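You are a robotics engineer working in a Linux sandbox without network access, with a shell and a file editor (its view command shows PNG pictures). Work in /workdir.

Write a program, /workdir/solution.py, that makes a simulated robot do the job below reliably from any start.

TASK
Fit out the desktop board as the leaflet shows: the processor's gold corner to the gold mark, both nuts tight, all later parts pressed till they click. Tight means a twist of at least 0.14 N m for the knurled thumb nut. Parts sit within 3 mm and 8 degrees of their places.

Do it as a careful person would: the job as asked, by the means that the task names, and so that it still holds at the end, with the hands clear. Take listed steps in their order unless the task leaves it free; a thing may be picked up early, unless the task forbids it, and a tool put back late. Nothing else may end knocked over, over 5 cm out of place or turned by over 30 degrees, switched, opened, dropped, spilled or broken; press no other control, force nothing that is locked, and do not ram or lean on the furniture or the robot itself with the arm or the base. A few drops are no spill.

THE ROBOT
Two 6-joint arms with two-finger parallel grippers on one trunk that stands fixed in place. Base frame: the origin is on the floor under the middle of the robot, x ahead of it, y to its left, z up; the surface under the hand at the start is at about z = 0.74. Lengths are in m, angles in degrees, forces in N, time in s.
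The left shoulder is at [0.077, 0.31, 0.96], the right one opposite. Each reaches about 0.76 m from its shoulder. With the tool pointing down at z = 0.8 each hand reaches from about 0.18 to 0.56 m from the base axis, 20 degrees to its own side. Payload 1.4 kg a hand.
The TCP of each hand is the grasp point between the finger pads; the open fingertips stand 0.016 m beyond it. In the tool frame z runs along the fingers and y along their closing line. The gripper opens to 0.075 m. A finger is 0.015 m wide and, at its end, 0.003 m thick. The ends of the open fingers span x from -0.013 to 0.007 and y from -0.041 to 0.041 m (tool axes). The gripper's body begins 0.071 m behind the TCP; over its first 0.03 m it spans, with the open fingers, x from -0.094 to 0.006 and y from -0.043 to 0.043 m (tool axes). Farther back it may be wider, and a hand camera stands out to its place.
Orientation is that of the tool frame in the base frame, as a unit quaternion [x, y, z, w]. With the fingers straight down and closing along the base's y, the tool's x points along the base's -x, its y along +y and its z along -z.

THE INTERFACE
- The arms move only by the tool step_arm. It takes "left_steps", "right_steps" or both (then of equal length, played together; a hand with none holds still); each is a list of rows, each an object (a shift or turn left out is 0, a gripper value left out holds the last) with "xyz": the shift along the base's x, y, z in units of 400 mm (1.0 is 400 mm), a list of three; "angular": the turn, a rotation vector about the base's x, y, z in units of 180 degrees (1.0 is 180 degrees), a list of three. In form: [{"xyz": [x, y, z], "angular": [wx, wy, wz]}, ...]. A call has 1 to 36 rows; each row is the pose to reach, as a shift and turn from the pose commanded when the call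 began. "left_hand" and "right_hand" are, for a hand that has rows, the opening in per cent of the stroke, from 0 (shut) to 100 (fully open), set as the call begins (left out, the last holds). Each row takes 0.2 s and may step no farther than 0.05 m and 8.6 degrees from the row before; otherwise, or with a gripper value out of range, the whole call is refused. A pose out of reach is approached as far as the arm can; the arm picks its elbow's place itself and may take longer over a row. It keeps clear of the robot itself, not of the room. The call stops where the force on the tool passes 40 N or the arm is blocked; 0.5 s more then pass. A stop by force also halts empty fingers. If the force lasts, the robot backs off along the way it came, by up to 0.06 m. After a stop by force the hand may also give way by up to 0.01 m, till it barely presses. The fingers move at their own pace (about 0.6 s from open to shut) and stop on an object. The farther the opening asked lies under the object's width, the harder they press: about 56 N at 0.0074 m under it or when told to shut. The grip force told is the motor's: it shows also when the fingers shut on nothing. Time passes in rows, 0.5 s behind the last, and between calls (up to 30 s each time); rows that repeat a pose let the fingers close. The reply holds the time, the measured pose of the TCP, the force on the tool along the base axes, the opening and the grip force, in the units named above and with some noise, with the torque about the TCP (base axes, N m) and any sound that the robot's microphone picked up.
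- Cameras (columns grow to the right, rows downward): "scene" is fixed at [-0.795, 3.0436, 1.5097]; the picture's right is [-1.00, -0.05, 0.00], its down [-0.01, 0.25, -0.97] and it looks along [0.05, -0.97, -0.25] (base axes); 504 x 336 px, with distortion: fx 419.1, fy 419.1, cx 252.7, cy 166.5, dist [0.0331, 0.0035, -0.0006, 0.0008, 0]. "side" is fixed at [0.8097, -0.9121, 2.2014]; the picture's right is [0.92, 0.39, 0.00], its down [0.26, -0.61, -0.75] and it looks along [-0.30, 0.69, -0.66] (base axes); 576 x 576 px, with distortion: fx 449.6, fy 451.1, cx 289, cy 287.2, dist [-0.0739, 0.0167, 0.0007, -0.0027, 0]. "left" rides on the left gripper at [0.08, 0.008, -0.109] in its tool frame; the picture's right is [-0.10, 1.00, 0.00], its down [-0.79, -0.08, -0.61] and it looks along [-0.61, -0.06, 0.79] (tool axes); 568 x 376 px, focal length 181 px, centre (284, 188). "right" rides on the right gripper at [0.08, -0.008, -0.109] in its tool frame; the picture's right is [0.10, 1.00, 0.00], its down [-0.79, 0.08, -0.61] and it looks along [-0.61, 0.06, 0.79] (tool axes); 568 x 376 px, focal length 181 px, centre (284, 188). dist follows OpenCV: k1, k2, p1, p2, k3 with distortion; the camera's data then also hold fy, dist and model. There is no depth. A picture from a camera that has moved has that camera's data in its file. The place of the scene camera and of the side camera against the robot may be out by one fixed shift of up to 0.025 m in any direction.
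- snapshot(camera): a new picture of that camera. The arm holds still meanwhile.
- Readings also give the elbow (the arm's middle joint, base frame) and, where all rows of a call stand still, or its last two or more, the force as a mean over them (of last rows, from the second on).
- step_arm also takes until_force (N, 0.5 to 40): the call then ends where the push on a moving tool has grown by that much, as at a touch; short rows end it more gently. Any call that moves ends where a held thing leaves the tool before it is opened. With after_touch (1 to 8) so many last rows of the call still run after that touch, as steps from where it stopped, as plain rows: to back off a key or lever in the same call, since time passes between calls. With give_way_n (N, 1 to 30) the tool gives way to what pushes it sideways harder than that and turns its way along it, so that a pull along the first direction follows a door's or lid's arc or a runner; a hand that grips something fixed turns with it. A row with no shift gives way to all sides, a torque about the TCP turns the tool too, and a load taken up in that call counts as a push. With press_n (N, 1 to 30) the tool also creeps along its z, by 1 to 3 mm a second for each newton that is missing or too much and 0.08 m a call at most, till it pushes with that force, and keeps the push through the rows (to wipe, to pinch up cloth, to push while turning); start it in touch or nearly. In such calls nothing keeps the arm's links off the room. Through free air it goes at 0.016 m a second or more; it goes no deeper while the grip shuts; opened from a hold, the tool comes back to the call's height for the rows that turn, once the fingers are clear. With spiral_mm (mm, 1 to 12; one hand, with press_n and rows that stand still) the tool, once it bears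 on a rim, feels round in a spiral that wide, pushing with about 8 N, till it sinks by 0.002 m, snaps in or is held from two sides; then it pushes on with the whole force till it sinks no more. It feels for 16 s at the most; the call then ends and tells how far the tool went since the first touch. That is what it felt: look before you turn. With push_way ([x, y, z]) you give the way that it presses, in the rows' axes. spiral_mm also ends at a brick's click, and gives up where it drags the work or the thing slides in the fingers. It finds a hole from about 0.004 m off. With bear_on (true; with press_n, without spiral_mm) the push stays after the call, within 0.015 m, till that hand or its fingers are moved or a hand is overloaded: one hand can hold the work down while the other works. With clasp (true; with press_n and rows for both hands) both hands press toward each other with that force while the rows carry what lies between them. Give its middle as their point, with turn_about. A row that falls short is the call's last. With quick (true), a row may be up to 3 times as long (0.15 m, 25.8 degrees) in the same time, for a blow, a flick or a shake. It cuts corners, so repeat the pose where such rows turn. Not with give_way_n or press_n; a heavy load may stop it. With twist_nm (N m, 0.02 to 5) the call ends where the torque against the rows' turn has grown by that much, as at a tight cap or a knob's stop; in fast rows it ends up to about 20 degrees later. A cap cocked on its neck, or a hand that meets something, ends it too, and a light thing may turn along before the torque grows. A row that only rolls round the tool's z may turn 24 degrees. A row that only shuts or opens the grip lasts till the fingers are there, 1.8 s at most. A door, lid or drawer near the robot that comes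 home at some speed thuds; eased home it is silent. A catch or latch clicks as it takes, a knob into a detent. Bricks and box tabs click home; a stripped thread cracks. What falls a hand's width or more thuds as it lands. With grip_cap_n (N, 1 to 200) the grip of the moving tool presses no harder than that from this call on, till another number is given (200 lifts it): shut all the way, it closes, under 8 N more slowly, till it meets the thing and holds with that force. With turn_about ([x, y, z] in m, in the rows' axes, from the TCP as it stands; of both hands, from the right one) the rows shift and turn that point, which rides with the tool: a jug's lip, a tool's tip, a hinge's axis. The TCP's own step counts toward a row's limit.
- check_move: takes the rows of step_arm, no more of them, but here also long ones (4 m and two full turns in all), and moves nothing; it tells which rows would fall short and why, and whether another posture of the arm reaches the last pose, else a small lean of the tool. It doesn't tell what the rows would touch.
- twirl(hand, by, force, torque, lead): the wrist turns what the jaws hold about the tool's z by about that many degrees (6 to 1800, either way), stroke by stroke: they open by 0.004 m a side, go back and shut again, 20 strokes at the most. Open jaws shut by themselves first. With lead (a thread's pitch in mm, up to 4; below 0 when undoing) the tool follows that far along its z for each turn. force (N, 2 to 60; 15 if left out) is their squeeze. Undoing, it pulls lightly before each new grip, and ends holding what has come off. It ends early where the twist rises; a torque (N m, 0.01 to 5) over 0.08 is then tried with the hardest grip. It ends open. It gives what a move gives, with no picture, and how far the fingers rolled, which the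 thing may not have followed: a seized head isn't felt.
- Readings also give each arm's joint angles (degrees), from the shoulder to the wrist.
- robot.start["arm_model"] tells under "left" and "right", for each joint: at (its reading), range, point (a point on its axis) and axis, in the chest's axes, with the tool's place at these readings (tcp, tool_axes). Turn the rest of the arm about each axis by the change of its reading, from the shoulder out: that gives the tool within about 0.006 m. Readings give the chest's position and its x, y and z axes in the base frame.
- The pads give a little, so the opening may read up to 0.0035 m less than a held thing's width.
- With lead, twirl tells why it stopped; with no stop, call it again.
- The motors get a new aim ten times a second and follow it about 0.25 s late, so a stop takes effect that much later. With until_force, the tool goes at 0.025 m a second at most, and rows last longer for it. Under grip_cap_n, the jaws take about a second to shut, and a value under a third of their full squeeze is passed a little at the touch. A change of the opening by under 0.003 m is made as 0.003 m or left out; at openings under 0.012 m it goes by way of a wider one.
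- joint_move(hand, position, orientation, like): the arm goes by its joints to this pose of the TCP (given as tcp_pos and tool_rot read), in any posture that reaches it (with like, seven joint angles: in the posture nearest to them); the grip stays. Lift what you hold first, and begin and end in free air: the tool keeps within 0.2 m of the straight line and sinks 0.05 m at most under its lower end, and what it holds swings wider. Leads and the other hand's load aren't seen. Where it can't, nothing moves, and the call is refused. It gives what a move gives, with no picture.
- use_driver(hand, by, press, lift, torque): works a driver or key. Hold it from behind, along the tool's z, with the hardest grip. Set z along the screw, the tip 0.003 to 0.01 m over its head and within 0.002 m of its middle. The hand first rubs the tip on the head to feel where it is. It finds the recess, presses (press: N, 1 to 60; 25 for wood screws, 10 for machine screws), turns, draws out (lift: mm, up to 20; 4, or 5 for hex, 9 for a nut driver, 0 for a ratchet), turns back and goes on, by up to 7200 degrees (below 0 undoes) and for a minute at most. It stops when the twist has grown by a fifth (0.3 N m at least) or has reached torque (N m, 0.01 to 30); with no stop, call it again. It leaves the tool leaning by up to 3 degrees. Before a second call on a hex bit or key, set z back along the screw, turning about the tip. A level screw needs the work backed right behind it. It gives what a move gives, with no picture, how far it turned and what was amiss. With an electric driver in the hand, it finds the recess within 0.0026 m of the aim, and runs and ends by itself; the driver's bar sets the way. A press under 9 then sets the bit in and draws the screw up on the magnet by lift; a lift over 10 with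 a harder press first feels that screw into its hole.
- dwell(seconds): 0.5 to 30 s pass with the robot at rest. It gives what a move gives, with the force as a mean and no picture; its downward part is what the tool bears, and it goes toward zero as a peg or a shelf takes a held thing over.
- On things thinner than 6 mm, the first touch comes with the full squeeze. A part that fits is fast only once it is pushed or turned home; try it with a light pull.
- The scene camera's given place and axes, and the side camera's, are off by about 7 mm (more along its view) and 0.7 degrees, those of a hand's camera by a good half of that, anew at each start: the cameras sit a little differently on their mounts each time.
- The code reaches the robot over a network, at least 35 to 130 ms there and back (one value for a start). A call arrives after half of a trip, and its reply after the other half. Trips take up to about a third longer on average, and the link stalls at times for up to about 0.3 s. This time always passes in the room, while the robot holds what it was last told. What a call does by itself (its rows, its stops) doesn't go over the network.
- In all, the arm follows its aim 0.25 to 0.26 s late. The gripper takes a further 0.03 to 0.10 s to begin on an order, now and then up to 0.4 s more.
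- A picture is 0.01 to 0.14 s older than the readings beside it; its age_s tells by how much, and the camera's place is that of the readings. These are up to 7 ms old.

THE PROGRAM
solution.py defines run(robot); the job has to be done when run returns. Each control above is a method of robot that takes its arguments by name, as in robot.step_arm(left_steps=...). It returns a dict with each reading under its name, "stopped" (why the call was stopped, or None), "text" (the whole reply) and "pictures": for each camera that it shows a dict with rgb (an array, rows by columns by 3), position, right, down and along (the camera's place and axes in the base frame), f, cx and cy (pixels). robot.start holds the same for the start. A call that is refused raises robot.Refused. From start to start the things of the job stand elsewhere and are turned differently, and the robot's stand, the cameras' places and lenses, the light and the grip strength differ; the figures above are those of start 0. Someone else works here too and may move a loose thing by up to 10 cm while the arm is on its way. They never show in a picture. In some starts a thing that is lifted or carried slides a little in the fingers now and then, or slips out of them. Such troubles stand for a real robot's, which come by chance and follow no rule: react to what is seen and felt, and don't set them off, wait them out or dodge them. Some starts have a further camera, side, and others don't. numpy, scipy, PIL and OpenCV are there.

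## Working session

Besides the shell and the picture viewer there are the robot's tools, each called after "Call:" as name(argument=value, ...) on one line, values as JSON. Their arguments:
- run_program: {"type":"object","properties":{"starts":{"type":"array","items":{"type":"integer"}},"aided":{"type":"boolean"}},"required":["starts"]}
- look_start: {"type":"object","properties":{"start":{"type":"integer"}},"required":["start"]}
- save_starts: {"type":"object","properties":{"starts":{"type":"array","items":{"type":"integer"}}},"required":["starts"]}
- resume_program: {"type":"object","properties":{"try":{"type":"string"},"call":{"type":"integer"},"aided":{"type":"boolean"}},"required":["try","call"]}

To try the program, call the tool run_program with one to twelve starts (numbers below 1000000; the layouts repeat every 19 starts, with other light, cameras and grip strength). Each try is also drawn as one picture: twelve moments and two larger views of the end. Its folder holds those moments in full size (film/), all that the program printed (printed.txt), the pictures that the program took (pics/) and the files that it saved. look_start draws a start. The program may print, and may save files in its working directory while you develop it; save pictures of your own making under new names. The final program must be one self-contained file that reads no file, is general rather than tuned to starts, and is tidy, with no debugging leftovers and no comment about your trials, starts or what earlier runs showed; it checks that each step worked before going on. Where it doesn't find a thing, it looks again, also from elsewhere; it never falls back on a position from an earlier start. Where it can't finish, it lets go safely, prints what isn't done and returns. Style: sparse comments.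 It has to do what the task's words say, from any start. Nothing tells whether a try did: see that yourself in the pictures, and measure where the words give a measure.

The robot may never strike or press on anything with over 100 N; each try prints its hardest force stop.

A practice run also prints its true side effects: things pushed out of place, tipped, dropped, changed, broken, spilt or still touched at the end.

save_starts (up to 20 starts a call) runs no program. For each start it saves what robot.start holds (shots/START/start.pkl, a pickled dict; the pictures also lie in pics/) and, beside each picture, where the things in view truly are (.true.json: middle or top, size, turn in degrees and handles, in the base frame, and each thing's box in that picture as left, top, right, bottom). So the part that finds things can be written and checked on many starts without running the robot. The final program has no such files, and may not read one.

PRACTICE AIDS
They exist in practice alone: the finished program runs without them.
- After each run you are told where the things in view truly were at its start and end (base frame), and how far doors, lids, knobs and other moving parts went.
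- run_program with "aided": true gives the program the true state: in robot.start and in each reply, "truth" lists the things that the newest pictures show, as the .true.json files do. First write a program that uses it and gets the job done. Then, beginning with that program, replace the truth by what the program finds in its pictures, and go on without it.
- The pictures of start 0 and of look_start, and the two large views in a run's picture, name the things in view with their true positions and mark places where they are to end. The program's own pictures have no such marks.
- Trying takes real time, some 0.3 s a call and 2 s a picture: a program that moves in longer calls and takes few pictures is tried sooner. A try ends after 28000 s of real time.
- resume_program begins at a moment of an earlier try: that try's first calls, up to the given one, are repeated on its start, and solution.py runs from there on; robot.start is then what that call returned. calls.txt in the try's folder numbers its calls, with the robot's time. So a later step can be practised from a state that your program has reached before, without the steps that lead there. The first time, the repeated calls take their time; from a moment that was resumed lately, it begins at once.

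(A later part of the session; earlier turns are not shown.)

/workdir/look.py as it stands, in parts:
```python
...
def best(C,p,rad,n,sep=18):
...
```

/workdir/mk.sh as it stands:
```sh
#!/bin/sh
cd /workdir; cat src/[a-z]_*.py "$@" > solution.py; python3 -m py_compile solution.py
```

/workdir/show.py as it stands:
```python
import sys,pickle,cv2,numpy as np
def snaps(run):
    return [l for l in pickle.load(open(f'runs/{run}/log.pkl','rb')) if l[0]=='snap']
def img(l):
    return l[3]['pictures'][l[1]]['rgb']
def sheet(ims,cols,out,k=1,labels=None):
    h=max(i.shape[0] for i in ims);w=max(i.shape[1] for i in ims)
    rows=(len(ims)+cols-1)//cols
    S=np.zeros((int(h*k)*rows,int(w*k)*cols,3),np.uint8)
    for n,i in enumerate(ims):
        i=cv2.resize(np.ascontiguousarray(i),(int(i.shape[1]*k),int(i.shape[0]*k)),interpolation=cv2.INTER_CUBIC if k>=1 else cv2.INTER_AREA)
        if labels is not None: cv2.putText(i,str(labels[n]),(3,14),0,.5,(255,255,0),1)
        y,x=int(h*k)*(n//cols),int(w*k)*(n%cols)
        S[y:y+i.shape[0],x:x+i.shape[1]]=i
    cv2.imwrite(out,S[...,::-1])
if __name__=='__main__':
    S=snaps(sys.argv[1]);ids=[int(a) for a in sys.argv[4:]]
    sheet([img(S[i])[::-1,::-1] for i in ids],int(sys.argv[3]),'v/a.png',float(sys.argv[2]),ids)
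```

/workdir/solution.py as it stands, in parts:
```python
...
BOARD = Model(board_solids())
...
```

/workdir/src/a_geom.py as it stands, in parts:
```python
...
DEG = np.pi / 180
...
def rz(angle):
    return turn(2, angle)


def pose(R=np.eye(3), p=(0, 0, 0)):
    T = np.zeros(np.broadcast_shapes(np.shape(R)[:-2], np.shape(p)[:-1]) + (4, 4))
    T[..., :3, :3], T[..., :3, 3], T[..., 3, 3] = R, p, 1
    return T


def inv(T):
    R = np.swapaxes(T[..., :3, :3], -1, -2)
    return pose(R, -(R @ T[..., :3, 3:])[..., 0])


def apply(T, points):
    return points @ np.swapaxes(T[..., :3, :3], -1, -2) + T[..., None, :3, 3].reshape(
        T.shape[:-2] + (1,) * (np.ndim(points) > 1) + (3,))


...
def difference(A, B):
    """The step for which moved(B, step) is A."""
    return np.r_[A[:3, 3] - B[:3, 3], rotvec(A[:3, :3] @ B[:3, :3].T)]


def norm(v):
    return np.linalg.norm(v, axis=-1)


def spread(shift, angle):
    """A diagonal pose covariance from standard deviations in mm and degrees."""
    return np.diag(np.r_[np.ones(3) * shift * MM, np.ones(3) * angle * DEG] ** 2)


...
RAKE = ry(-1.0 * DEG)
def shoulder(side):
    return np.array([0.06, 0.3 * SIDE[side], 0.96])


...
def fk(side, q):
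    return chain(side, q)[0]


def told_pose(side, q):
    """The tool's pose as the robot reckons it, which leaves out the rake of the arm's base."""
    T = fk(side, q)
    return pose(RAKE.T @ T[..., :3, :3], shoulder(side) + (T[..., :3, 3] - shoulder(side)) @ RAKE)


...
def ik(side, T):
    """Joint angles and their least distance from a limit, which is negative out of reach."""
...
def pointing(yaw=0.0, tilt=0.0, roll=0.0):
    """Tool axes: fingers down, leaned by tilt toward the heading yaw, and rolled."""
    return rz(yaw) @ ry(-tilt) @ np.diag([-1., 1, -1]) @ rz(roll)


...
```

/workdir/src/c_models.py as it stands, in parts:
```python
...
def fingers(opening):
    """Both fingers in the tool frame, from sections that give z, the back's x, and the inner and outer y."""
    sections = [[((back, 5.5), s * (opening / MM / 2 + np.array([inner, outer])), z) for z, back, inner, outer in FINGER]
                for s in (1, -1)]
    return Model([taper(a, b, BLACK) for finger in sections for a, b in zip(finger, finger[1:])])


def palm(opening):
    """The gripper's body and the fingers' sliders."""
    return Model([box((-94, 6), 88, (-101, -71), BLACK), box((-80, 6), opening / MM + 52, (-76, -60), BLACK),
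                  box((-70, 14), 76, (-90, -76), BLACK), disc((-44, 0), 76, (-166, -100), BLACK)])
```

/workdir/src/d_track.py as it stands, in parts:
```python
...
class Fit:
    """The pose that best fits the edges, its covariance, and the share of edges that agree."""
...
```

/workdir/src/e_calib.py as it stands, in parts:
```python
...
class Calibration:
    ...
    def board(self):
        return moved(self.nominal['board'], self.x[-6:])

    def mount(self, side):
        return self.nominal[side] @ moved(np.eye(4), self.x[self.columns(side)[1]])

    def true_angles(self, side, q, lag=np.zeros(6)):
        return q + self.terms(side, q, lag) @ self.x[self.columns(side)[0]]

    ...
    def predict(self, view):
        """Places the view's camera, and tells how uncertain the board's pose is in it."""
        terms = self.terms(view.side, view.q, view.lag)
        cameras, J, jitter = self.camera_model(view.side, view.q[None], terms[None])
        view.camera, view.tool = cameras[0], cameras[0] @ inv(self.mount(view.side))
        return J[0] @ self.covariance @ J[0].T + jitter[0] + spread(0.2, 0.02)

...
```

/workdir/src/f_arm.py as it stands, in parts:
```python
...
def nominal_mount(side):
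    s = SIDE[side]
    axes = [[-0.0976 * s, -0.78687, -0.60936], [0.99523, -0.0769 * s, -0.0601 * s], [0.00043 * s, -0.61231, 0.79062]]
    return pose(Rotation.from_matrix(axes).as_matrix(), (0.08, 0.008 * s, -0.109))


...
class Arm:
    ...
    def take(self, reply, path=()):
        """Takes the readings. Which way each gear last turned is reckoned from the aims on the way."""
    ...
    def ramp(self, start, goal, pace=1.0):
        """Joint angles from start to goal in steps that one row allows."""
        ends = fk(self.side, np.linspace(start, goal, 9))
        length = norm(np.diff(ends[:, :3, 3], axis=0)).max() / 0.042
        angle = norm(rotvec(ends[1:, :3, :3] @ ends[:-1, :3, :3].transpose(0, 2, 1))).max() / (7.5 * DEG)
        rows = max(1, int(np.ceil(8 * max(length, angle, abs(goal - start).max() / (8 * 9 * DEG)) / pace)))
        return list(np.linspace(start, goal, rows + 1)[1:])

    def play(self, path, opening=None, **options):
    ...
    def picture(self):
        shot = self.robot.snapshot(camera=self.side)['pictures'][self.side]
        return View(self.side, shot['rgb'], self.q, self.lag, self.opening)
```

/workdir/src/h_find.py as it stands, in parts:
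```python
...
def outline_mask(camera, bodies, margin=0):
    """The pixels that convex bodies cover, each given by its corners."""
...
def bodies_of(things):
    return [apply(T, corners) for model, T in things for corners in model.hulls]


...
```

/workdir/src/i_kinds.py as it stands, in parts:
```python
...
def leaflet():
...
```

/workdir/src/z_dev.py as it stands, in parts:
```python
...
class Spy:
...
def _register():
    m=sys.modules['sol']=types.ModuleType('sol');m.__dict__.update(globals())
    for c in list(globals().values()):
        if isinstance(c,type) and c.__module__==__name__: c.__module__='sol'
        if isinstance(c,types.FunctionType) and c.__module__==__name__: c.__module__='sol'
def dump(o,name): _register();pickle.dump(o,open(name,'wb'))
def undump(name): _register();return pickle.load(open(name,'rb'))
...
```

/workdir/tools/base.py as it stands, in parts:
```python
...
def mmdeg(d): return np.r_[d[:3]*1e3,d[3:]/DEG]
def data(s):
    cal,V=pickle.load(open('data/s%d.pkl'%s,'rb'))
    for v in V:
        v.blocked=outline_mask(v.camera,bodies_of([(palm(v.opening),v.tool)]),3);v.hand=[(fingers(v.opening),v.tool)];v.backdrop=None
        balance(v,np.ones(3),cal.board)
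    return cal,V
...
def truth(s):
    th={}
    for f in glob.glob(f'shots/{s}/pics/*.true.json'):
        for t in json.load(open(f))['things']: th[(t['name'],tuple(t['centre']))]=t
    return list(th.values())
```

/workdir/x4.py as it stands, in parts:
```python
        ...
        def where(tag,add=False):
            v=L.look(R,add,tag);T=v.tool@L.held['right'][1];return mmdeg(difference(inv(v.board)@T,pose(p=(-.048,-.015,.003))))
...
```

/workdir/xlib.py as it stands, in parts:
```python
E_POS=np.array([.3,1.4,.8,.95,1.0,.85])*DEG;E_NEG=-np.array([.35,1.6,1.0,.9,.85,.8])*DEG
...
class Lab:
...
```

View /workdir/v/a.png

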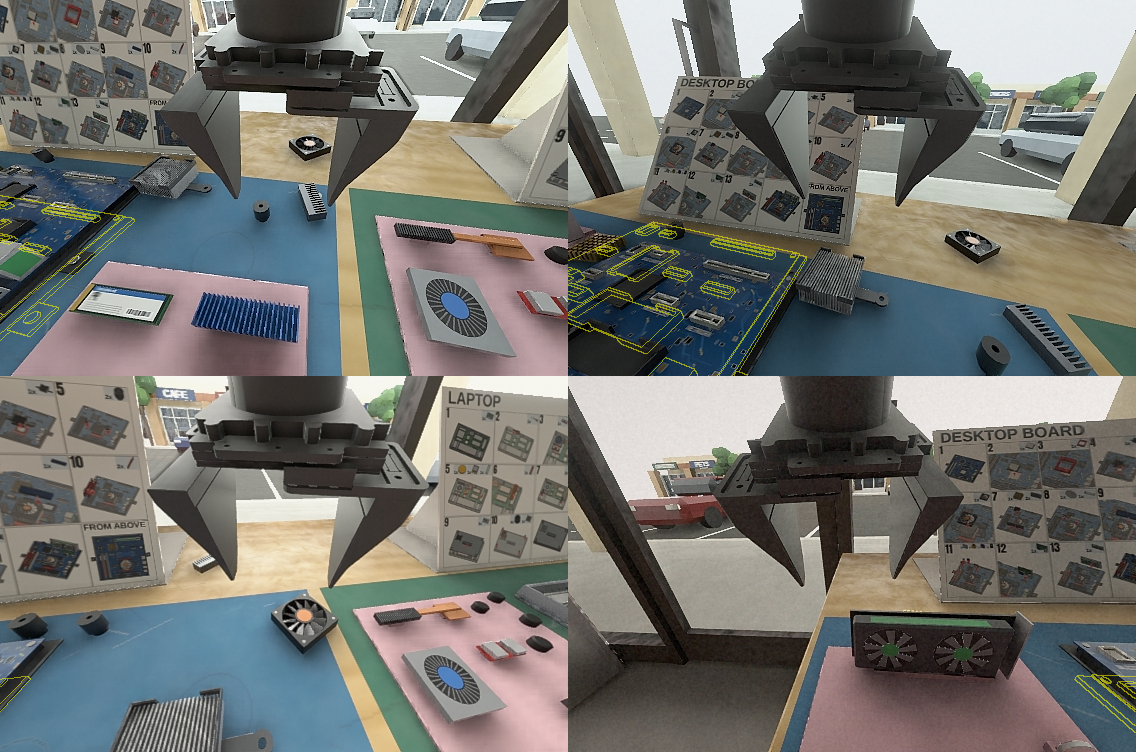

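```bash
cd /workdir; cat > t49.py <<'E'
exec(open('tools/base.py').read())
import glob,json
for s in range(19):
    cal,V=data(s);d=glob.glob('runs/01[345]_start%d'%s)[-1];PL=pickle.load(open(d+'/plays.pkl','rb'))
    J=[f for f in sorted(glob.glob(d+'/pics/*.json')) if 'true' not in f and not os.path.basename(f).startswith('000')]
    o=[]
    for i,v in enumerate(V):
        f=Fit(BOARD,cal.board,spread(1,.3),[v],v.hand,rounds=(1,))
        if f.share<.5: o.append((i,round(f.share,2),int(f.count),json.load(open(J[i]))['age_s']))
    print(s,[tuple(map(float,x)) for x in o])
cal,V=data(2)
for i in (7,8):
    v=V[i];rng=np.random.default_rng(0);best=None
    for k in range(25):
        C=fk(v.side,cal.true_angles(v.side,v.q+rng.normal(size=6)*[1,3,6,3,1,1]*DEG))@cal.mount(v.side)
        f=Fit(BOARD,cal.board,spread(50,10),[v],v.hand,rounds=(3,2,2,1,1),start=v.camera@inv(C)@cal.board,most=250)
        if best is None or f.share*f.count>best.share*best.count: best=f
    C=cal.board@inv(best.T)@v.camera;q=ik(v.side,C@inv(cal.mount(v.side)))[0]
    print(best.share,best.count,(q-cal.true_angles(v.side,v.q,v.lag))/DEG,mmdeg(difference(C,v.camera)))
E
python t49.py
```

```text
0 [(16.0, 0.43, 72.0, 0.038)]
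1 [(8.0, 0.48, 210.0, 0.021)]
2 [(7.0, 0.23, 101.0, 0.023), (8.0, 0.22, 95.0, 0.037)]
3 [(7.0, 0.13, 38.0, 0.123)]
4 []
5 []
6 []
7 [(16.0, 0.28, 120.0, 0.029)]
8 []
9 []
10 []
11 []
12 []
13 [(7.0, 0.45, 65.0, 0.037)]
14 [(8.0, 0.45, 195.0, 0.068)]
15 []
16 []
17 []
18 [(17.0, 0.35, 152.0, 0.053)]
0.8442488513309752 183.53235898499463 [-0.01 -5.57 18.98 -6.65  0.1   0.15] [-24.68   5.1  -24.51   1.38   6.63  -0.12]
0.8364997416243023 181.8477699183266 [-0.05  0.22 -3.58  0.92 -0.05 -0.12] [10.51  0.83 11.82  0.23 -2.43  0.04]
```

```bash
cd /workdir; head -18 runs/014_start2/calls.txt | cut -c1-150; cat > x6.py <<'E'
def run(robot):
    P=[]
    for k in range(4):
        r=robot.snapshot(camera='right')['pictures']['right'];P.append(cv2.cvtColor(r['rgb'],cv2.COLOR_RGB2GRAY).astype(np.float32))
        print(r['position'],r.get('age_s'),cv2.phaseCorrelate(P[0][:140],P[-1][:140])[0])
        if k:
            r=robot.dwell(seconds=.5);print(r['t'],r['right_joint angles'],r['right_ft_force'])
E
./mk.sh x6.py
```

```text
1 2.8 s step_arm
2 4.6 s step_arm
3 4.6 s snapshot
4 8.7 s step_arm
5 8.8 s snapshot
6 13.0 s step_arm
7 13.0 s snapshot
8 15.7 s step_arm
9 15.7 s snapshot
10 19.7 s step_arm
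11 19.7 s snapshot
12 22.4 s step_arm
13 22.4 s snapshot
14 25.1 s step_arm
15 25.1 s snapshot
16 27.7 s step_arm
17 27.7 s snapshot
18 29.8 s step_arm
```

Call:
resume_program(try="014_start2", call=16)

```text
start 2: the program ran to its end; ended at 31 s after 7 calls; force stops 1, the hardest at 40 N; side effects: none; picture: runs/016_start2/film.png
truly, at the start (base frame, m): desktop processor middle [0.405, -0.244, 0.756], turned -87.0 degrees; socket frame middle [0.419, -0.37, 0.757], turned -87.0 degrees; finned cooler middle [0.639, -0.194, 0.757], turned 88.0 degrees; knurled thumb nut middle [0.666, 0.084, 0.752], turned 16.0 degrees; knurled thumb nut middle [0.603, -0.347, 0.752], turned 35.0 degrees; cooler fan middle [0.778, -0.393, 0.747], turned -141.0 degrees; red memory stick middle [0.397, 0.346, 0.763], turned -89.0 degrees; red memory stick middle [0.398, 0.3, 0.763], turned -89.0 degrees; stick drive middle [0.486, -0.256, 0.755], turned -87.0 degrees; drive heat sink middle [0.495, -0.365, 0.758], turned -87.0 degrees; long heat sink middle [0.637, -0.406, 0.747], turned 20.0 degrees; long heat sink middle [0.282, 0.268, 0.747], turned 92.0 degrees; square heat sink middle [0.609, 0.147, 0.75], turned -164.0 degrees; twin fan video card middle [0.611, 0.271, 0.781], turned -89.0 degrees; fast network card middle [0.47, 0.263, 0.753], turned -13.0 degrees; wireless module middle [0.321, 0.066, 0.744], turned -88.0 degrees
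truly, at the end (base frame, m): desktop processor middle [0.405, -0.244, 0.756], turned -87.0 degrees; socket frame middle [0.419, -0.37, 0.757], turned -87.0 degrees; finned cooler middle [0.639, -0.194, 0.757], turned 88.0 degrees; knurled thumb nut middle [0.666, 0.084, 0.752], turned 16.0 degrees; knurled thumb nut middle [0.603, -0.347, 0.752], turned 35.0 degrees; cooler fan middle [0.778, -0.393, 0.747], turned -141.0 degrees; red memory stick middle [0.397, 0.346, 0.763], turned -89.0 degrees; red memory stick middle [0.398, 0.3, 0.763], turned -89.0 degrees; stick drive middle [0.486, -0.256, 0.755], turned -87.0 degrees; drive heat sink middle [0.495, -0.365, 0.758], turned -87.0 degrees; long heat sink middle [0.637, -0.406, 0.747], turned 20.0 degrees; long heat sink middle [0.282, 0.268, 0.747], turned 92.0 degrees; square heat sink middle [0.609, 0.147, 0.75], turned -164.0 degrees; twin fan video card middle [0.611, 0.271, 0.781], turned -89.0 degrees; fast network card middle [0.47, 0.263, 0.753], turned -13.0 degrees; wireless module middle [0.321, 0.066, 0.744], turned -88.0 degrees
[ 0.49 -0.4   0.95] 0.023 (0.0, 0.0)
[ 0.49 -0.4   0.95] 0.046 (-0.8442352869205934, 2.154197483807536)
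28.9 [-9.0, 67.4, 0.0, 25.1, 69.1, 87.6, -10.3] [-10.6, 1.8, -0.8]
[ 0.49 -0.4   0.94] 0.024 (-2.9483177544967134, 36.915261947548814)
30.0 [-9.0, 68.1, 0.0, 29.7, 69.5, 87.4, -10.3] [-30.4, 4.3, -7.6]
[ 0.48 -0.39  0.93] 0.044 (-2.695662045974018, 21.434088032618234)
30.8 [-9.1, 69.9, 0.0, 29.8, 70.8, 87.5, -10.3] [9.2, -2.0, 0.1]
```

```bash
cd /workdir; cat > t49.py <<'E'
exec(open('tools/base.py').read())
import glob,json
R=[]
for s in range(19):
    cal,V=data(s);d=glob.glob('runs/01[345]_start%d'%s)[-1];PL=pickle.load(open(d+'/plays.pkl','rb'))
    for i,v in enumerate(V):
        if v.q[2]<-45*DEG:
            p=[p for p in PL if np.allclose(p[4],v.q)][0];f=Fit(BOARD,cal.board,spread(1,.3),[v],v.hand,rounds=(1,))
            R.append((v.q[2]/DEG,s,i,f.share,f.count,(p[3][-1]-v.q)/DEG,v.q/DEG,p[5]))
for r in sorted(R,key=lambda r:r[0]): print('%d %d sh %.2f n%d'%r[1:5],'e',r[5][1:4].round(1),'q',r[6][1:4].round(0),'F',r[7].round())
print(pickle.load(open('shots/0/start.pkl','rb'))['arm_model']['right'])
E
python t49.py
```

```text
7 16 sh 0.28 n120 e [-0.7  3.1 -0.4] q [ 68. -68.  71.] F [-8.  1.  0.]
3 7 sh 0.13 n38 e [-1.5  2.8 -3.1] q [ 70. -67.  69.] F [ 1. -0.  1.]
2 7 sh 0.23 n101 e [1.  0.  0.7] q [ 67. -65.  68.] F [-11.   1.  -1.]
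15 16 sh 0.85 n370 e [ 1.4 -1.  -1.1] q [ 66. -63.  59.] F [-11.  -0.  -0.]
7 7 sh 0.89 n191 e [-0.2  0.5 -0.3] q [ 67. -62.  63.] F [-12.   4.  -2.]
8 17 sh 0.55 n241 e [ 0.8  1.3 -1.4] q [ 66. -62.  58.] F [0. 0. 3.]
18 7 sh 0.80 n259 e [ 1.2 -0.2 -1.5] q [ 67. -62.  56.] F [-12.   3.  -1.]
2 16 sh 0.76 n329 e [ 0.1  1.2 -0.3] q [ 66. -62.  65.] F [-12.  -0.  -2.]
0 8 sh 0.82 n357 e [-0.6  2.3 -0.5] q [ 67. -62.  52.] F [-5. -0. -1.]
17 10 sh 0.87 n376 e [ 1.6 -1.6  1.1] q [ 62. -61.  77.] F [-9.  8. -2.]
10 16 sh 0.82 n355 e [ 0.8  0.4 -1. ] q [ 65. -61.  70.] F [-13.  -1.  -2.]
10 7 sh 0.87 n254 e [ 0.8  0.4 -1.5] q [ 64. -61.  61.] F [-12.   2.  -1.]
1 10 sh 0.91 n394 e [ 0.8 -0.1  0.6] q [ 62. -61.  80.] F [-8.  7. -2.]
9 7 sh 0.90 n389 e [ 1.8 -2.3  1.3] q [ 64. -60.  60.] F [-14.   3.  -2.]
4 7 sh 0.86 n373 e [ 1.3  1.3 -0.7] q [ 63. -60.  63.] F [-2. -0.  2.]
12 16 sh 0.84 n366 e [ 1.  -0.5 -1.1] q [ 64. -60.  66.] F [-12.  -1.  -1.]
5 8 sh 0.67 n293 e [ 2.8 -3.6  2.5] q [ 66. -59.  55.] F [-10.   0.  -1.]
5 7 sh 0.58 n162 e [ 1.6  0.2 -1. ] q [ 65. -59.  54.] F [-2. -0.  3.]
8 7 sh 0.89 n387 e [ 2.1 -3.   2.1] q [ 64. -58.  64.] F [-13.   1.  -2.]
13 7 sh 0.45 n65 e [ 2.8 -4.1  1.7] q [ 63. -58.  54.] F [-12.   3.  -2.]
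17 14 sh 0.90 n390 e [ 1.  -0.5  0.7] q [ 62. -58.  76.] F [-7.  8. -2.]
12 17 sh 0.79 n343 e [-2.7  2.9 -2. ] q [ 63. -57.  60.] F [10. -3.  1.]
18 17 sh 0.35 n152 e [ 2.1 -0.7 -0.3] q [ 65. -57.  43.] F [-2.  0.  3.]
12 8 sh 0.78 n338 e [ 1.5 -1.5  1.1] q [ 64. -57.  63.] F [-15.  -2.  -2.]
17 7 sh 0.85 n219 e [ 2.3 -2.5 -0.4] q [ 64. -57.  50.] F [-14.   4.  -1.]
11 17 sh 0.82 n355 e [ 2.4 -2.8  1.7] q [ 65. -57.  41.] F [-15.   2.  -2.]
7 14 sh 0.94 n410 e [0.5 0.7 0.7] q [ 62. -57.  81.] F [-3.  6.  0.]
3 16 sh 0.93 n402 e [ 0.1  1.4 -0.4] q [ 63. -56.  65.] F [-14.  -0.  -3.]
6 16 sh 0.93 n402 e [ 1.2 -1.  -0.8] q [ 62. -56.  64.] F [-14.   0.  -2.]
11 5 sh 0.91 n396 e [ 1.8 -1.6  0.9] q [ 63. -56.  84.] F [-14.  -5.  -2.]
10 17 sh 0.82 n355 e [-1.6 -0.4 -0.5] q [ 63. -56.  58.] F [ 8. -3.  0.]
8 16 sh 0.90 n391 e [ 1.2  0.2 -0.9] q [ 62. -55.  60.] F [-10.  -1.  -1.]
5 16 sh 0.76 n329 e [ 1.  -0.3 -1.4] q [ 62. -55.  50.] F [-14.   0.  -2.]
1 17 sh 0.87 n378 e [ 0.7 -0.1 -1.4] q [ 65. -55.  46.] F [-14.   3.  -1.]
18 10 sh 0.88 n383 e [1.1 0.2 0.7] q [ 58. -55.  79.] F [-5.  6. -1.]
17 13 sh 0.83 n358 e [ 1.  -0.3 -1.5] q [ 61. -54.  46.] F [-10.   8.  -1.]
14 16 sh 0.93 n405 e [ 1.5 -0.7 -0.9] q [ 61. -54.  62.] F [-6. -0.  0.]
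6 17 sh 0.81 n353 e [-1.5 -0.  -0.6] q [ 62. -54.  53.] F [14. -5.  1.]
13 10 sh 0.89 n388 e [ 1.2 -0.9  0.6] q [ 59. -54.  76.] F [-9.  8. -3.]
15 7 sh 0.85 n286 e [-0.1  2.1 -2.5] q [ 63. -54.  50.] F [-13.   2.  -2.]
15 17 sh 0.82 n357 e [-0.9 -1.  -0.3] q [ 63. -54.  44.] F [15. -4. -0.]
15 14 sh 0.89 n385 e [ 1.8 -1.8  1.2] q [ 61. -54.  80.] F [-10.  10.  -1.]
15 8 sh 0.81 n352 e [ 0.2 -0.4  0.6] q [ 63. -53.  50.] F [-5. -1. -2.]
16 7 sh 0.88 n384 e [ 2.  -2.1 -0.3] q [ 60. -53.  55.] F [-15.   2.  -2.]
14 7 sh 0.87 n78 e [0.2 0.7 0.3] q [ 61. -53.  56.] F [-13.   2.  -2.]
0 16 sh 0.43 n72 e [ 0.3  0.7 -0.4] q [ 61. -53.  45.] F [-15.  -2.  -3.]
16 17 sh 0.80 n348 e [ 0.5  0.6 -1.6] q [ 62. -52.  44.] F [-11.   2.   0.]
3 17 sh 0.89 n385 e [-1.9 -0.1 -1.4] q [ 61. -52.  55.] F [ 4. -0. -2.]
14 17 sh 0.86 n374 e [-1.6  0.1 -0.4] q [ 60. -50.  50.] F [13. -4.  1.]
18 14 sh 0.83 n360 e [ 1.3 -0.9  0.6] q [ 60. -50.  79.] F [-10.  10.  -2.]
11 7 sh 0.87 n356 e [ 0.8  0.4 -2.3] q [ 62. -50.  38.] F [-15.   1.  -1.]
18 8 sh 0.85 n369 e [-2.4  2.2 -1.7] q [ 60. -50.  45.] F [15.  1.  1.]
11 11 sh 0.83 n362 e [ 1.5 -1.1 -1.1] q [ 61. -49.  34.] F [-13.   4.  -0.]
1 8 sh 0.48 n210 e [ 1.1 -0.5 -0. ] q [ 61. -49.  46.] F [-16.   0.  -2.]
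17 16 sh 0.87 n376 e [ 1.   0.  -1.6] q [ 58. -49.  47.] F [-15.   2.  -1.]
17 17 sh 0.83 n360 e [ 1.3 -0.  -1.2] q [ 62. -49.  39.] F [-8.  2.  0.]
3 8 sh 0.86 n375 e [-1.4 -0.  -1.1] q [ 60. -49.  54.] F [-4. -1. -2.]
1 14 sh 0.88 n382 e [ 1.1 -0.5  0.6] q [ 60. -49.  80.] F [-10.   8.  -0.]
0 7 sh 0.91 n397 e [ 1.4 -0.5 -1.4] q [ 58. -49.  48.] F [-7.  1.  0.]
9 16 sh 0.91 n396 e [ 2.9 -3.9  0.4] q [ 58. -49.  58.] F [-14.  -0.  -2.]
16 8 sh 0.82 n358 e [-2.7  1.  -1. ] q [ 60. -49.  47.] F [10.  3. -1.]
11 1 sh 0.92 n398 e [ 1.3 -1.4  0.9] q [ 56. -49.  75.] F [-12.  -7.  -3.]
6 7 sh 0.86 n302 e [ 1.2 -0.5 -1.1] q [ 60. -49.  55.] F [-14.   3.  -1.]
5 10 sh 0.92 n399 e [ 1.1 -0.6  0.6] q [ 55. -48.  72.] F [-10.   8.  -3.]
16 16 sh 0.89 n388 e [ 0.9 -0.1 -1.5] q [ 60. -48.  47.] F [-15.  -2.  -1.]
11 14 sh 0.92 n398 e [ 1.2 -0.5  0.7] q [ 58. -48.  79.] F [-6.  4. -0.]
13 8 sh 0.89 n387 e [-0.8 -0.3 -0.3] q [ 57. -48.  46.] F [12. -0.  1.]
12 7 sh 0.76 n283 e [ 1.7 -1.3 -0.8] q [ 57. -48.  56.] F [-13.   2.  -2.]
1 7 sh 0.81 n179 e [ 1.2 -0.1 -2. ] q [ 59. -47.  46.] F [-14.   3.  -0.]
17 8 sh 0.85 n369 e [-1.3  0.  -0.5] q [ 60. -47.  45.] F [ 4.  1. -1.]
11 10 sh 0.88 n382 e [ 1.8 -2.   1.1] q [ 55. -47.  73.] F [-13.   5.  -3.]
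11 13 sh 0.82 n354 e [ 1.3 -0.6 -1.2] q [ 57. -47.  48.] F [-12.   6.  -2.]
7 10 sh 0.90 n392 e [ 2.1 -2.5  1.7] q [ 54. -47.  71.] F [-8. 11. -3.]
15 10 sh 0.91 n393 e [ 1.4 -1.1  0.9] q [ 54. -47.  71.] F [-10.   9.  -4.]
0 17 sh 0.59 n256 e [-1.8  0.1 -0.2] q [ 60. -47.  42.] F [14. -1.  1.]
7 8 sh 0.52 n226 e [-1.8  0.2 -0.6] q [ 58. -46.  57.] F [14.  0.  1.]
18 16 sh 0.55 n237 e [ 1.2 -0.6 -1.6] q [ 59. -46.  46.] F [-14.   1.  -1.]
9 14 sh 0.87 n379 e [ 0.3  1.2 -0.4] q [ 58. -46.  84.] F [-8. 10. -2.]
{'at': [31.69, 16.27, 0.0, 87.51, 75.67, 90.07, 31.14], 'range': [[-148.0, 173.0], [-88.0, 118.0], [0.0, 0.0], [2.0, 175.0], [-88.0, 88.0], [2.0, 178.0], [-118.0, 118.0]], 'point': [[0.06, -0.3, -0.0409], [0.077, -0.2895, 0.0], [0.077, -0.2895, 0.0], [0.1399, -0.2506, 0.2534], [0.3546, -0.1181, 0.2534], [0.3888, -0.097, 0.1797], [0.3555, -0.1176, 0.1441]], 'axis': [[0.0, 0.0, 1.0], [-0.5253, 0.8509, 0.0], [0.0, 0.0, 0.0], [-0.5253, 0.8509, 0.0], [-0.5253, 0.8509, 0.0], [-0.8509, -0.5253, -0.0096], [0.0088, 0.004, -1.0]], 'slides': [False, False, False, False, False, False, False], 'tcp': [0.3127, -0.1175, 0.0127], 'tool_axes': [[-0.9999, -0.0095, -0.0089], [-0.0096, 0.9999, 0.0039], [0.0088, 0.004, -1.0]]}
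```

```bash
cd /workdir; ls runs/016_start2/pics runs/016_start2/film | tr '\n' ' '; cat runs/016_start2/calls.txt | tail -9; cat > t49.py <<'E'
exec(open('tools/base.py').read())
import glob,json
from PIL import Image
cal,V=data(2);v=V[7];o=[]
for f in sorted(glob.glob('runs/016_start2/pics/*right.png'))[-4:]:
    j=json.load(open(f[:-3]+'json'));v.pixels=np.array(Image.open(f))[...,:3];o.append(v.pixels[::-1,::-1])
    told=pose(np.array([j['right'],j['down'],j['along']]).T,j['position']);T=told@inv(nominal_mount('right'))
    rng=np.random.default_rng(0);best=None
    for k in range(20):
        C=fk(v.side,cal.true_angles(v.side,v.q+np.array([0,0,k*1.2,0,0,0])*DEG))@cal.mount(v.side)
        f=Fit(BOARD,cal.board,spread(50,10),[v],v.hand,rounds=(3,2,2,1,1),start=v.camera@inv(C)@cal.board,most=250)
        if best is None or f.share*f.count>best.share*best.count: best=f
    C=cal.board@inv(best.T)@v.camera
    print('%.2f %d'%(best.share,best.count),mmdeg(difference(C,v.camera)),'told',mmdeg(difference(T,told_pose('right',v.q))))
cv2.imwrite('v/a.png',np.vstack([np.hstack(o[:2]),np.hstack(o[2:])])[...,::-1])
E
python t49.py
```

```text
runs/016_start2/film: 00_0s.png 01_0s.png 02_9s.png 03_9s.png 04_16s.png 05_16s.png 06_22s.png 07_22s.png 08_28s.png 09_28s.png 10_31s.png 11_31s.png  runs/016_start2/pics: 022_right.json 022_right.png 023_right.json 023_right.png 025_right.json 025_right.png 027_right.json 027_right.png 15 25.1 s snapshot
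16 27.7 s step_arm
17 27.7 s snapshot
18 27.8 s snapshot
19 28.9 s dwell
20 28.9 s snapshot
21 30.0 s dwell
22 30.1 s snapshot
23 30.8 s dwell
0.82 177 [-22.23   4.2  -23.32   1.31   6.97   0.27] told [-0.4   0.7   0.44  0.01  0.02 -0.08]
0.86 185 [-25.84   3.86 -22.6    1.22   7.02  -0.07] told [-0.6   0.66  0.94 -0.01  0.02 -0.04]
0.84 182 [-34.5    5.37 -31.07   2.11  11.13   0.06] told [ -8.65   1.77 -11.92   0.43   2.72   0.02]
0.86 187 [-33.15   5.72 -27.56   1.75   8.92  -0.04] told [-26.69   5.08 -36.93   1.34   7.82   0.06]
```

View /workdir/runs/016_start2/film.png

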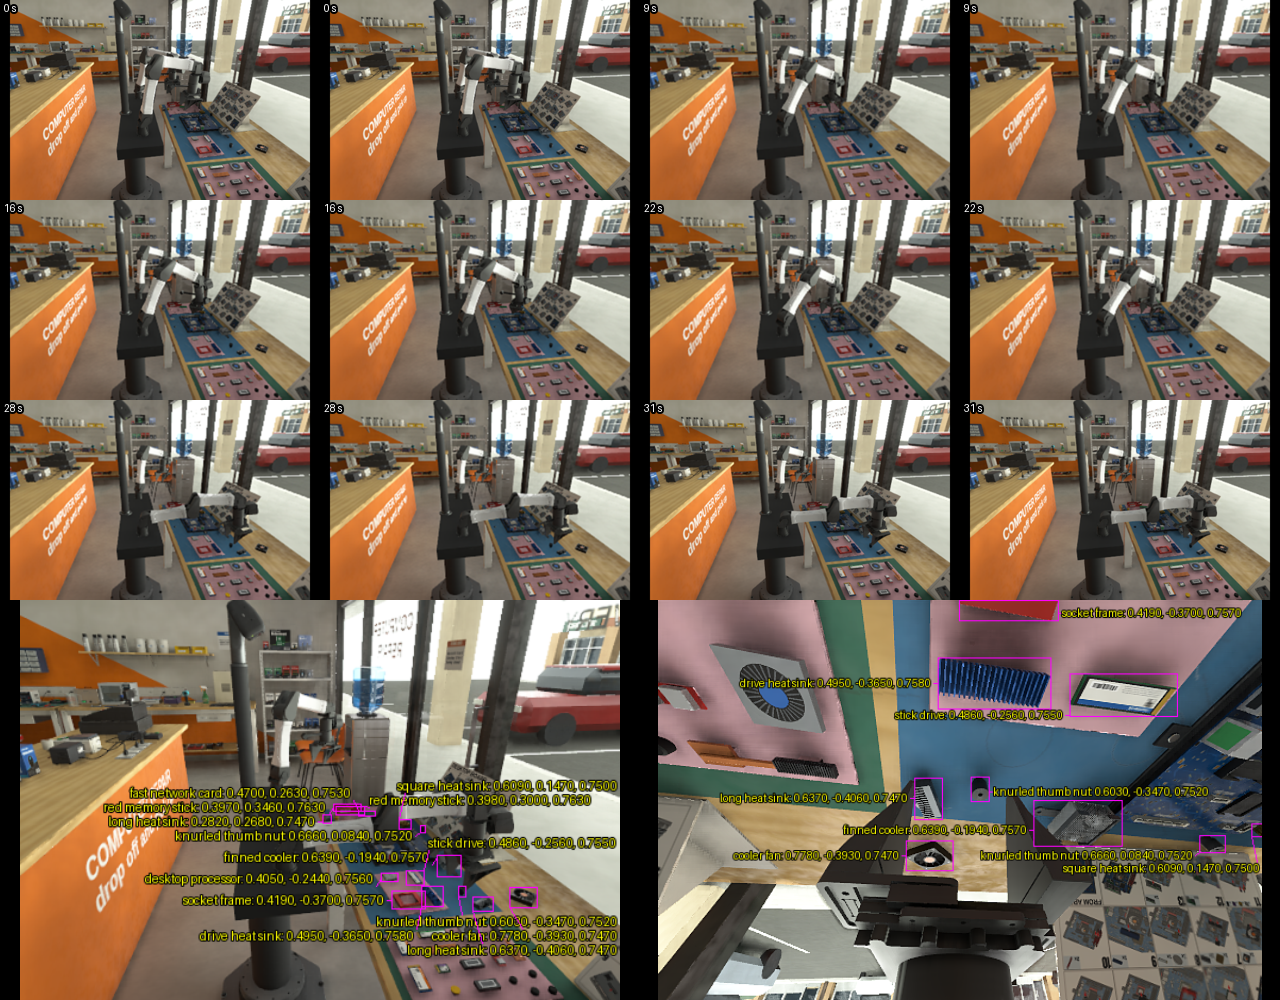

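```bash
cd /workdir; cat > x6.py <<'E'
def run(robot):
    robot=Spy(robot);L=Lab(robot);L.cal=cal=undump('/workdir/data/s2.pkl')[0];a=L.arms['right']
    r=robot.joint_move(hand='right',position=[.42,-.15,.93],orientation=list(Rotation.from_matrix(pointing(.4,.3)).as_quat()))
    a.take(r);a.aim=ik('right',pose(RAKE@pointing(.4,.3),shoulder('right')+RAKE@(np.array([.42,-.15,.93])-shoulder('right'))))[0]
    def rep(tag):
        v=a.picture();cal.predict(v);v.blocked=outline_mask(v.camera,bodies_of([(palm(v.opening),v.tool)]),3);v.hand=[(fingers(v.opening),v.tool)]
        f=Fit(BOARD,cal.board,spread(3,1),[v],v.hand,rounds=(2,1,1))
        if f.share<.6:
            f=max([Fit(BOARD,cal.board,spread(50,10),[v],v.hand,rounds=(3,2,2,1,1),most=250,start=v.camera@inv(fk(v.side,cal.true_angles(v.side,v.q+np.array([0,0,k,0,0,0])*DEG))@cal.mount(v.side))@cal.board) for k in(-6,-3,3,6,9)],key=lambda f:f.share)
        C=cal.board@inv(f.T)@v.camera;q=ik(v.side,C@inv(cal.mount(v.side)))[0]
        print(tag,'q',(a.q/DEG)[1:4].round(1),'e',((a.aim-a.q)/DEG)[1:4].round(1),'sh %.2f'%f.share,'err',mmdeg(difference(C,v.camera)).round(1),'F',a.force.round(),a.reply['stopped'] or '')
    for j3 in(-50,-58,-62,-65,-68,-71,-74,-68,-58):
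        j2=63+(-50-j3)*.5;q=np.array([22,j2,j3,75-j2-j3,0,0])*DEG;d=q-a.q;q=q+np.where(d>0,E_POS,E_NEG)
        p=a.ramp(a.aim,q,.5);a.play(p+[q]);rep('%d'%j3)
        if j3<-60: a.take(robot.dwell(seconds=1));rep('   ')
E
./mk.sh xlib.py x6.py
```

```text
(no output)
```

Call:
resume_program(try="014_start2", call=13)

```text
start 2: the program crashed; ended at 22 s after 0 calls; force stops 0; side effects: none; picture: runs/017_start2/film.png
truly, at the start (base frame, m): desktop processor middle [0.405, -0.244, 0.756], turned -87.0 degrees; socket frame middle [0.419, -0.37, 0.757], turned -87.0 degrees; finned cooler middle [0.639, -0.194, 0.757], turned 88.0 degrees; knurled thumb nut middle [0.666, 0.084, 0.752], turned 16.0 degrees; knurled thumb nut middle [0.603, -0.347, 0.752], turned 35.0 degrees; cooler fan middle [0.778, -0.393, 0.747], turned -141.0 degrees; red memory stick middle [0.397, 0.346, 0.763], turned -89.0 degrees; red memory stick middle [0.398, 0.3, 0.763], turned -89.0 degrees; stick drive middle [0.486, -0.256, 0.755], turned -87.0 degrees; drive heat sink middle [0.495, -0.365, 0.758], turned -87.0 degrees; long heat sink middle [0.637, -0.406, 0.747], turned 20.0 degrees; long heat sink middle [0.282, 0.268, 0.747], turned 92.0 degrees; square heat sink middle [0.609, 0.147, 0.75], turned -164.0 degrees; twin fan video card middle [0.611, 0.271, 0.781], turned -89.0 degrees; fast network card middle [0.47, 0.263, 0.753], turned -13.0 degrees; wireless module middle [0.321, 0.066, 0.744], turned -88.0 degrees
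truly, at the end (base frame, m): desktop processor middle [0.405, -0.244, 0.756], turned -87.0 degrees; socket frame middle [0.419, -0.37, 0.757], turned -87.0 degrees; finned cooler middle [0.639, -0.194, 0.757], turned 88.0 degrees; knurled thumb nut middle [0.666, 0.084, 0.752], turned 16.0 degrees; knurled thumb nut middle [0.603, -0.347, 0.752], turned 35.0 degrees; cooler fan middle [0.778, -0.393, 0.747], turned -141.0 degrees; red memory stick middle [0.397, 0.346, 0.763], turned -89.0 degrees; red memory stick middle [0.398, 0.3, 0.763], turned -89.0 degrees; stick drive middle [0.486, -0.256, 0.755], turned -87.0 degrees; drive heat sink middle [0.495, -0.365, 0.758], turned -87.0 degrees; long heat sink middle [0.637, -0.406, 0.747], turned 20.0 degrees; long heat sink middle [0.282, 0.268, 0.747], turned 92.0 degrees; square heat sink middle [0.609, 0.147, 0.75], turned -164.0 degrees; twin fan video card middle [0.611, 0.271, 0.781], turned -89.0 degrees; fast network card middle [0.47, 0.263, 0.753], turned -13.0 degrees; wireless module middle [0.321, 0.066, 0.744], turned -88.0 degrees
Traceback (most recent call last):
  File "solution.py", line 1408, in run
    robot=Spy(robot);L=Lab(robot);L.cal=cal=undump('/workdir/data/s2.pkl')[0];a=L.arms['right']
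                                            ~~~~~~^^^^^^^^^^^^^^^^^^^^^^^^
  File "solution.py", line 1323, in undump
    def undump(name): _register();return pickle.load(open(name,'rb'))
                                         ~~~~~~~~~~~^^^^^^^^^^^^^^^^^
```

```bash
cd /workdir; python - <<'E'
s=open('src/z_dev.py').read()
s=s.replace("def undump(name): _register();return pickle.load(open(name,'rb'))","""class _Load(pickle.Unpickler):
    def find_class(s,m,n): return globals()[n] if m in('sol','__main__') and n in globals() else super().find_class(m,n)
def undump(name): _register();return _Load(open(name,'rb')).load()""")
open('src/z_dev.py','w').write(s)
E
./mk.sh xlib.py x6.py
```

```text
(no output)
```

Call:
resume_program(try="014_start2", call=13)

```text
start 2: the program ran to its end; ended at 72 s after 31 calls; force stops 1, the hardest at 40 N; side effects: none; picture: runs/018_start2/film.png
truly, at the start (base frame, m): desktop processor middle [0.405, -0.244, 0.756], turned -87.0 degrees; socket frame middle [0.419, -0.37, 0.757], turned -87.0 degrees; finned cooler middle [0.639, -0.194, 0.757], turned 88.0 degrees; knurled thumb nut middle [0.666, 0.084, 0.752], turned 16.0 degrees; knurled thumb nut middle [0.603, -0.347, 0.752], turned 35.0 degrees; cooler fan middle [0.778, -0.393, 0.747], turned -141.0 degrees; red memory stick middle [0.397, 0.346, 0.763], turned -89.0 degrees; red memory stick middle [0.398, 0.3, 0.763], turned -89.0 degrees; stick drive middle [0.486, -0.256, 0.755], turned -87.0 degrees; drive heat sink middle [0.495, -0.365, 0.758], turned -87.0 degrees; long heat sink middle [0.637, -0.406, 0.747], turned 20.0 degrees; long heat sink middle [0.282, 0.268, 0.747], turned 92.0 degrees; square heat sink middle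 [0.609, 0.147, 0.75], turned -164.0 degrees; twin fan video card middle [0.611, 0.271, 0.781], turned -89.0 degrees; fast network card middle [0.47, 0.263, 0.753], turned -13.0 degrees; wireless module middle [0.321, 0.066, 0.744], turned -88.0 degrees
truly, at the end (base frame, m): desktop processor middle [0.405, -0.244, 0.756], turned -87.0 degrees; socket frame middle [0.419, -0.37, 0.757], turned -87.0 degrees; finned cooler middle [0.639, -0.194, 0.757], turned 88.0 degrees; knurled thumb nut middle [0.666, 0.084, 0.752], turned 16.0 degrees; knurled thumb nut middle [0.603, -0.347, 0.752], turned 35.0 degrees; cooler fan middle [0.778, -0.393, 0.747], turned -141.0 degrees; red memory stick middle [0.397, 0.346, 0.763], turned -89.0 degrees; red memory stick middle [0.398, 0.3, 0.763], turned -89.0 degrees; stick drive middle [0.486, -0.256, 0.755], turned -87.0 degrees; drive heat sink middle [0.495, -0.365, 0.758], turned -87.0 degrees; long heat sink middle [0.637, -0.406, 0.747], turned 20.0 degrees; long heat sink middle [0.282, 0.268, 0.747], turned 92.0 degrees; square heat sink middle [0.609, 0.147, 0.75], turned -164.0 degrees; clock cell middle [0.554, 0.187, 0.755], turned -89.0 degrees; twin fan video card middle [0.611, 0.271, 0.781], turned -89.0 degrees; fast network card middle [0.47, 0.263, 0.753], turned -13.0 degrees
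-50 q [ 63.5 -49.9  62.5] e [ 0.9 -1.1  0.4] sh 0.84 err [-3.7 -2.3  0.5 -0.1  0.2 -0. ] F [-13.  -4.  -2.] 
-58 q [ 67.6 -58.1  66.6] e [ 0.8 -0.9  0.3] sh 0.86 err [-10.3  -6.1  -3.8  -0.3   1.2  -0.1] F [-12.  -6.  -2.] 
-62 q [ 69.3 -61.6  68.2] e [ 1.1 -1.4  0.7] sh 0.85 err [-15.2  -5.8  -5.8  -0.5   1.6   0.1] F [-11.  -4.  -1.] 
    q [ 69.4 -62.3  68.4] e [ 1.  -0.7  0.5] sh 0.87 err [-14.4  -5.3  -2.4  -0.   -0.    0.1] F [-10.  -3.  -1.] 
-65 q [ 70.  -61.6  69. ] e [ 1.9 -4.4  1.4] sh 0.84 err [-14.   -7.1  -3.1   0.2   0.1  -0.1] F [-21.  -8.  -3.] 
    q [ 70.1 -61.6  69. ] e [ 1.8 -4.4  1.4] sh 0.84 err [-14.1  -7.2  -2.7   0.1   0.    0.1] F [-20.  -9.  -4.] 
-68 q [ 73.3 -60.7  70.9] e [ 0.1 -8.3  1. ] sh 0.82 err [-14.1  -5.2  -2.9   0.1   0.1   0.1] F [-3. -2. -5.] stopped in row 2 (right hand): the force on the tool passed its limit at 40 N (the readings are from after the stop); the commanded pose is now the measured one
    q [ 72.  -62.4  70.4] e [ 1.4 -6.6  1.6] sh 0.85 err [-13.9  -5.6  -2.    0.1   0.2   0.1] F [ 9.  3. -1.] 
-71 q [ 71.9 -61.5  70. ] e [  3.  -10.5   3.5] sh 0.80 err [-12.3  -6.8  -1.4   0.2   0.1  -0.1] F [ 0. -0. -2.] 
    q [ 72.  -61.8  69.8] e [  2.9 -10.2   3.7] sh 0.87 err [-12.1  -7.   -2.9   0.2   0.3   0. ] F [12.  5. -1.] 
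-74 q [ 71.9 -61.3  69.5] e [  4.5 -13.7   5.5] sh 0.83 err [-12.7  -5.9  -1.6  -0.1   0.2  -0. ] F [ 7.  3. -3.] 
    q [ 71.8 -61.3  69.5] e [  4.6 -13.7   5.5] sh 0.82 err [-12.3  -5.9  -1.8  -0.1   0.2  -0.1] F [ 7.  3. -2.] 
-68 q [ 71.9 -62.4  70.2] e [ 1.5 -6.6  1.7] sh 0.82 err [-12.9  -7.7  -1.7  -0.1   0.1  -0.2] F [11.  4.  0.] 
    q [ 71.5 -60.7  69.6] e [ 1.9 -8.3  2.4] sh 0.80 err [-11.5  -7.3  -1.7  -0.1   0.3  -0.2] F [-2. -0. -3.] 
-58 q [ 65.3 -53.9  65.2] e [ 0.1 -3.3 -0.1] sh 0.86 err [-0.9 -1.4  7.6  0.9 -2.6 -0.1] F [11.  5.  1.]
```

```bash
cd /workdir; cat > t50.py <<'E'
exec(open('tools/base.py').read())
P=pickle.load(open('data/poses.pkl','rb'));kinds={k.name:k for st in leaflet() for k in st};R=[];G={}
for s in range(19):
    cal,V=data(s);th=np.array([t['centre'] for t in truth(s)])
    a=np.array([apply(T,kinds[n].model.middle) for n,T,sh in P[s] if sh>.6 and n not in('video card','network card')]);b=th[norm(a[:,None]-th[None]).argmin(1)]
    w=np.ones(len(a))
    for it in range(4):
        ma,mb=w@a/w.sum(),w@b/w.sum();A,B=(a-ma)[:,:2],(b-mb)[:,:2];ang=np.arctan2(w@(A[:,0]*B[:,1]-A[:,1]*B[:,0]),w@(A*B).sum(1));D=pose(rz(ang),mb-rz(ang)@ma);r=norm(apply(D,a)-b);w=1/(1+(r/.002)**2)
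    G[s]=D;print(s,'board mine',(cal.board[:3,3]*1e3).round(),'shift',((apply(D,cal.board[:3,3])-cal.board[:3,3])*1e3).round(1),'yaw %.2f res %.1f'%(ang/DEG,np.median(r)*1e3))
    for i,v in enumerate(V):
        c=v.camera.copy();f=Fit(BOARD,cal.board,spread(1,.3),[v],v.hand,rounds=(1,))
        if f.share>.7 and f.count>150: R.append((s,v.side,i,v.q,v.lag,D@c,cal.mount(v.side)))
pickle.dump((R,G),open('data/true_cams.pkl','wb'))
E
python t50.py
```

```text
0 board mine [548.  35. 756.] shift [10.8 -9.4 -0.2] yaw -0.72 res 2.6
1 board mine [573. -73. 754.] shift [-11.1  -1.4   0.3] yaw -0.66 res 2.9
2 board mine [500. -35. 755.] shift [11.1  9.8  0.3] yaw 1.34 res 1.0
3 board mine [522. -58. 755.] shift [ -7.1 -15.5  -0.5] yaw -1.54 res 2.3
4 board mine [514. -13. 753.] shift [ -2.1 -12.    1.2] yaw -1.52 res 1.6
5 board mine [565. -61. 753.] shift [ -3.4 -13.9   1.4] yaw -1.51 res 2.1
6 board mine [517. -76. 752.] shift [-5.4  1.2  1.9] yaw -0.08 res 1.1
7 board mine [ 505. -127.  752.] shift [6.4 1.6 1.9] yaw -0.01 res 2.2
8 board mine [514. -39. 752.] shift [-2.7 13.7  2.5] yaw 1.50 res 1.7
9 board mine [512. -91. 754.] shift [-1.  16.3  1.4] yaw 1.74 res 2.0
10 board mine [513. -72. 754.] shift [-1.9 -2.2  0.4] yaw -0.23 res 2.5
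11 board mine [614. -18. 754.] shift [-3.  -6.3  0.8] yaw -0.37 res 1.8
12 board mine [516. -26. 755.] shift [-3.9  0.7  0.5] yaw 0.12 res 1.6
13 board mine [554. -94. 756.] shift [ 7.6 19.1  0. ] yaw 2.21 res 1.1
14 board mine [501. -91. 754.] shift [ 9.7 16.2  3.6] yaw 2.08 res 0.9
15 board mine [561. -70. 755.] shift [-0.1 -3.9 -0.1] yaw -0.62 res 2.0
16 board mine [559.  19. 754.] shift [2.1 6.9 1.1] yaw 0.62 res 1.3
17 board mine [ 551. -124.  756.] shift [ 9.8 -0.9  0.1] yaw 0.02 res 1.7
18 board mine [572. -93. 755.] shift [-4.7 16.  -0.3] yaw 0.68 res 2.4
```

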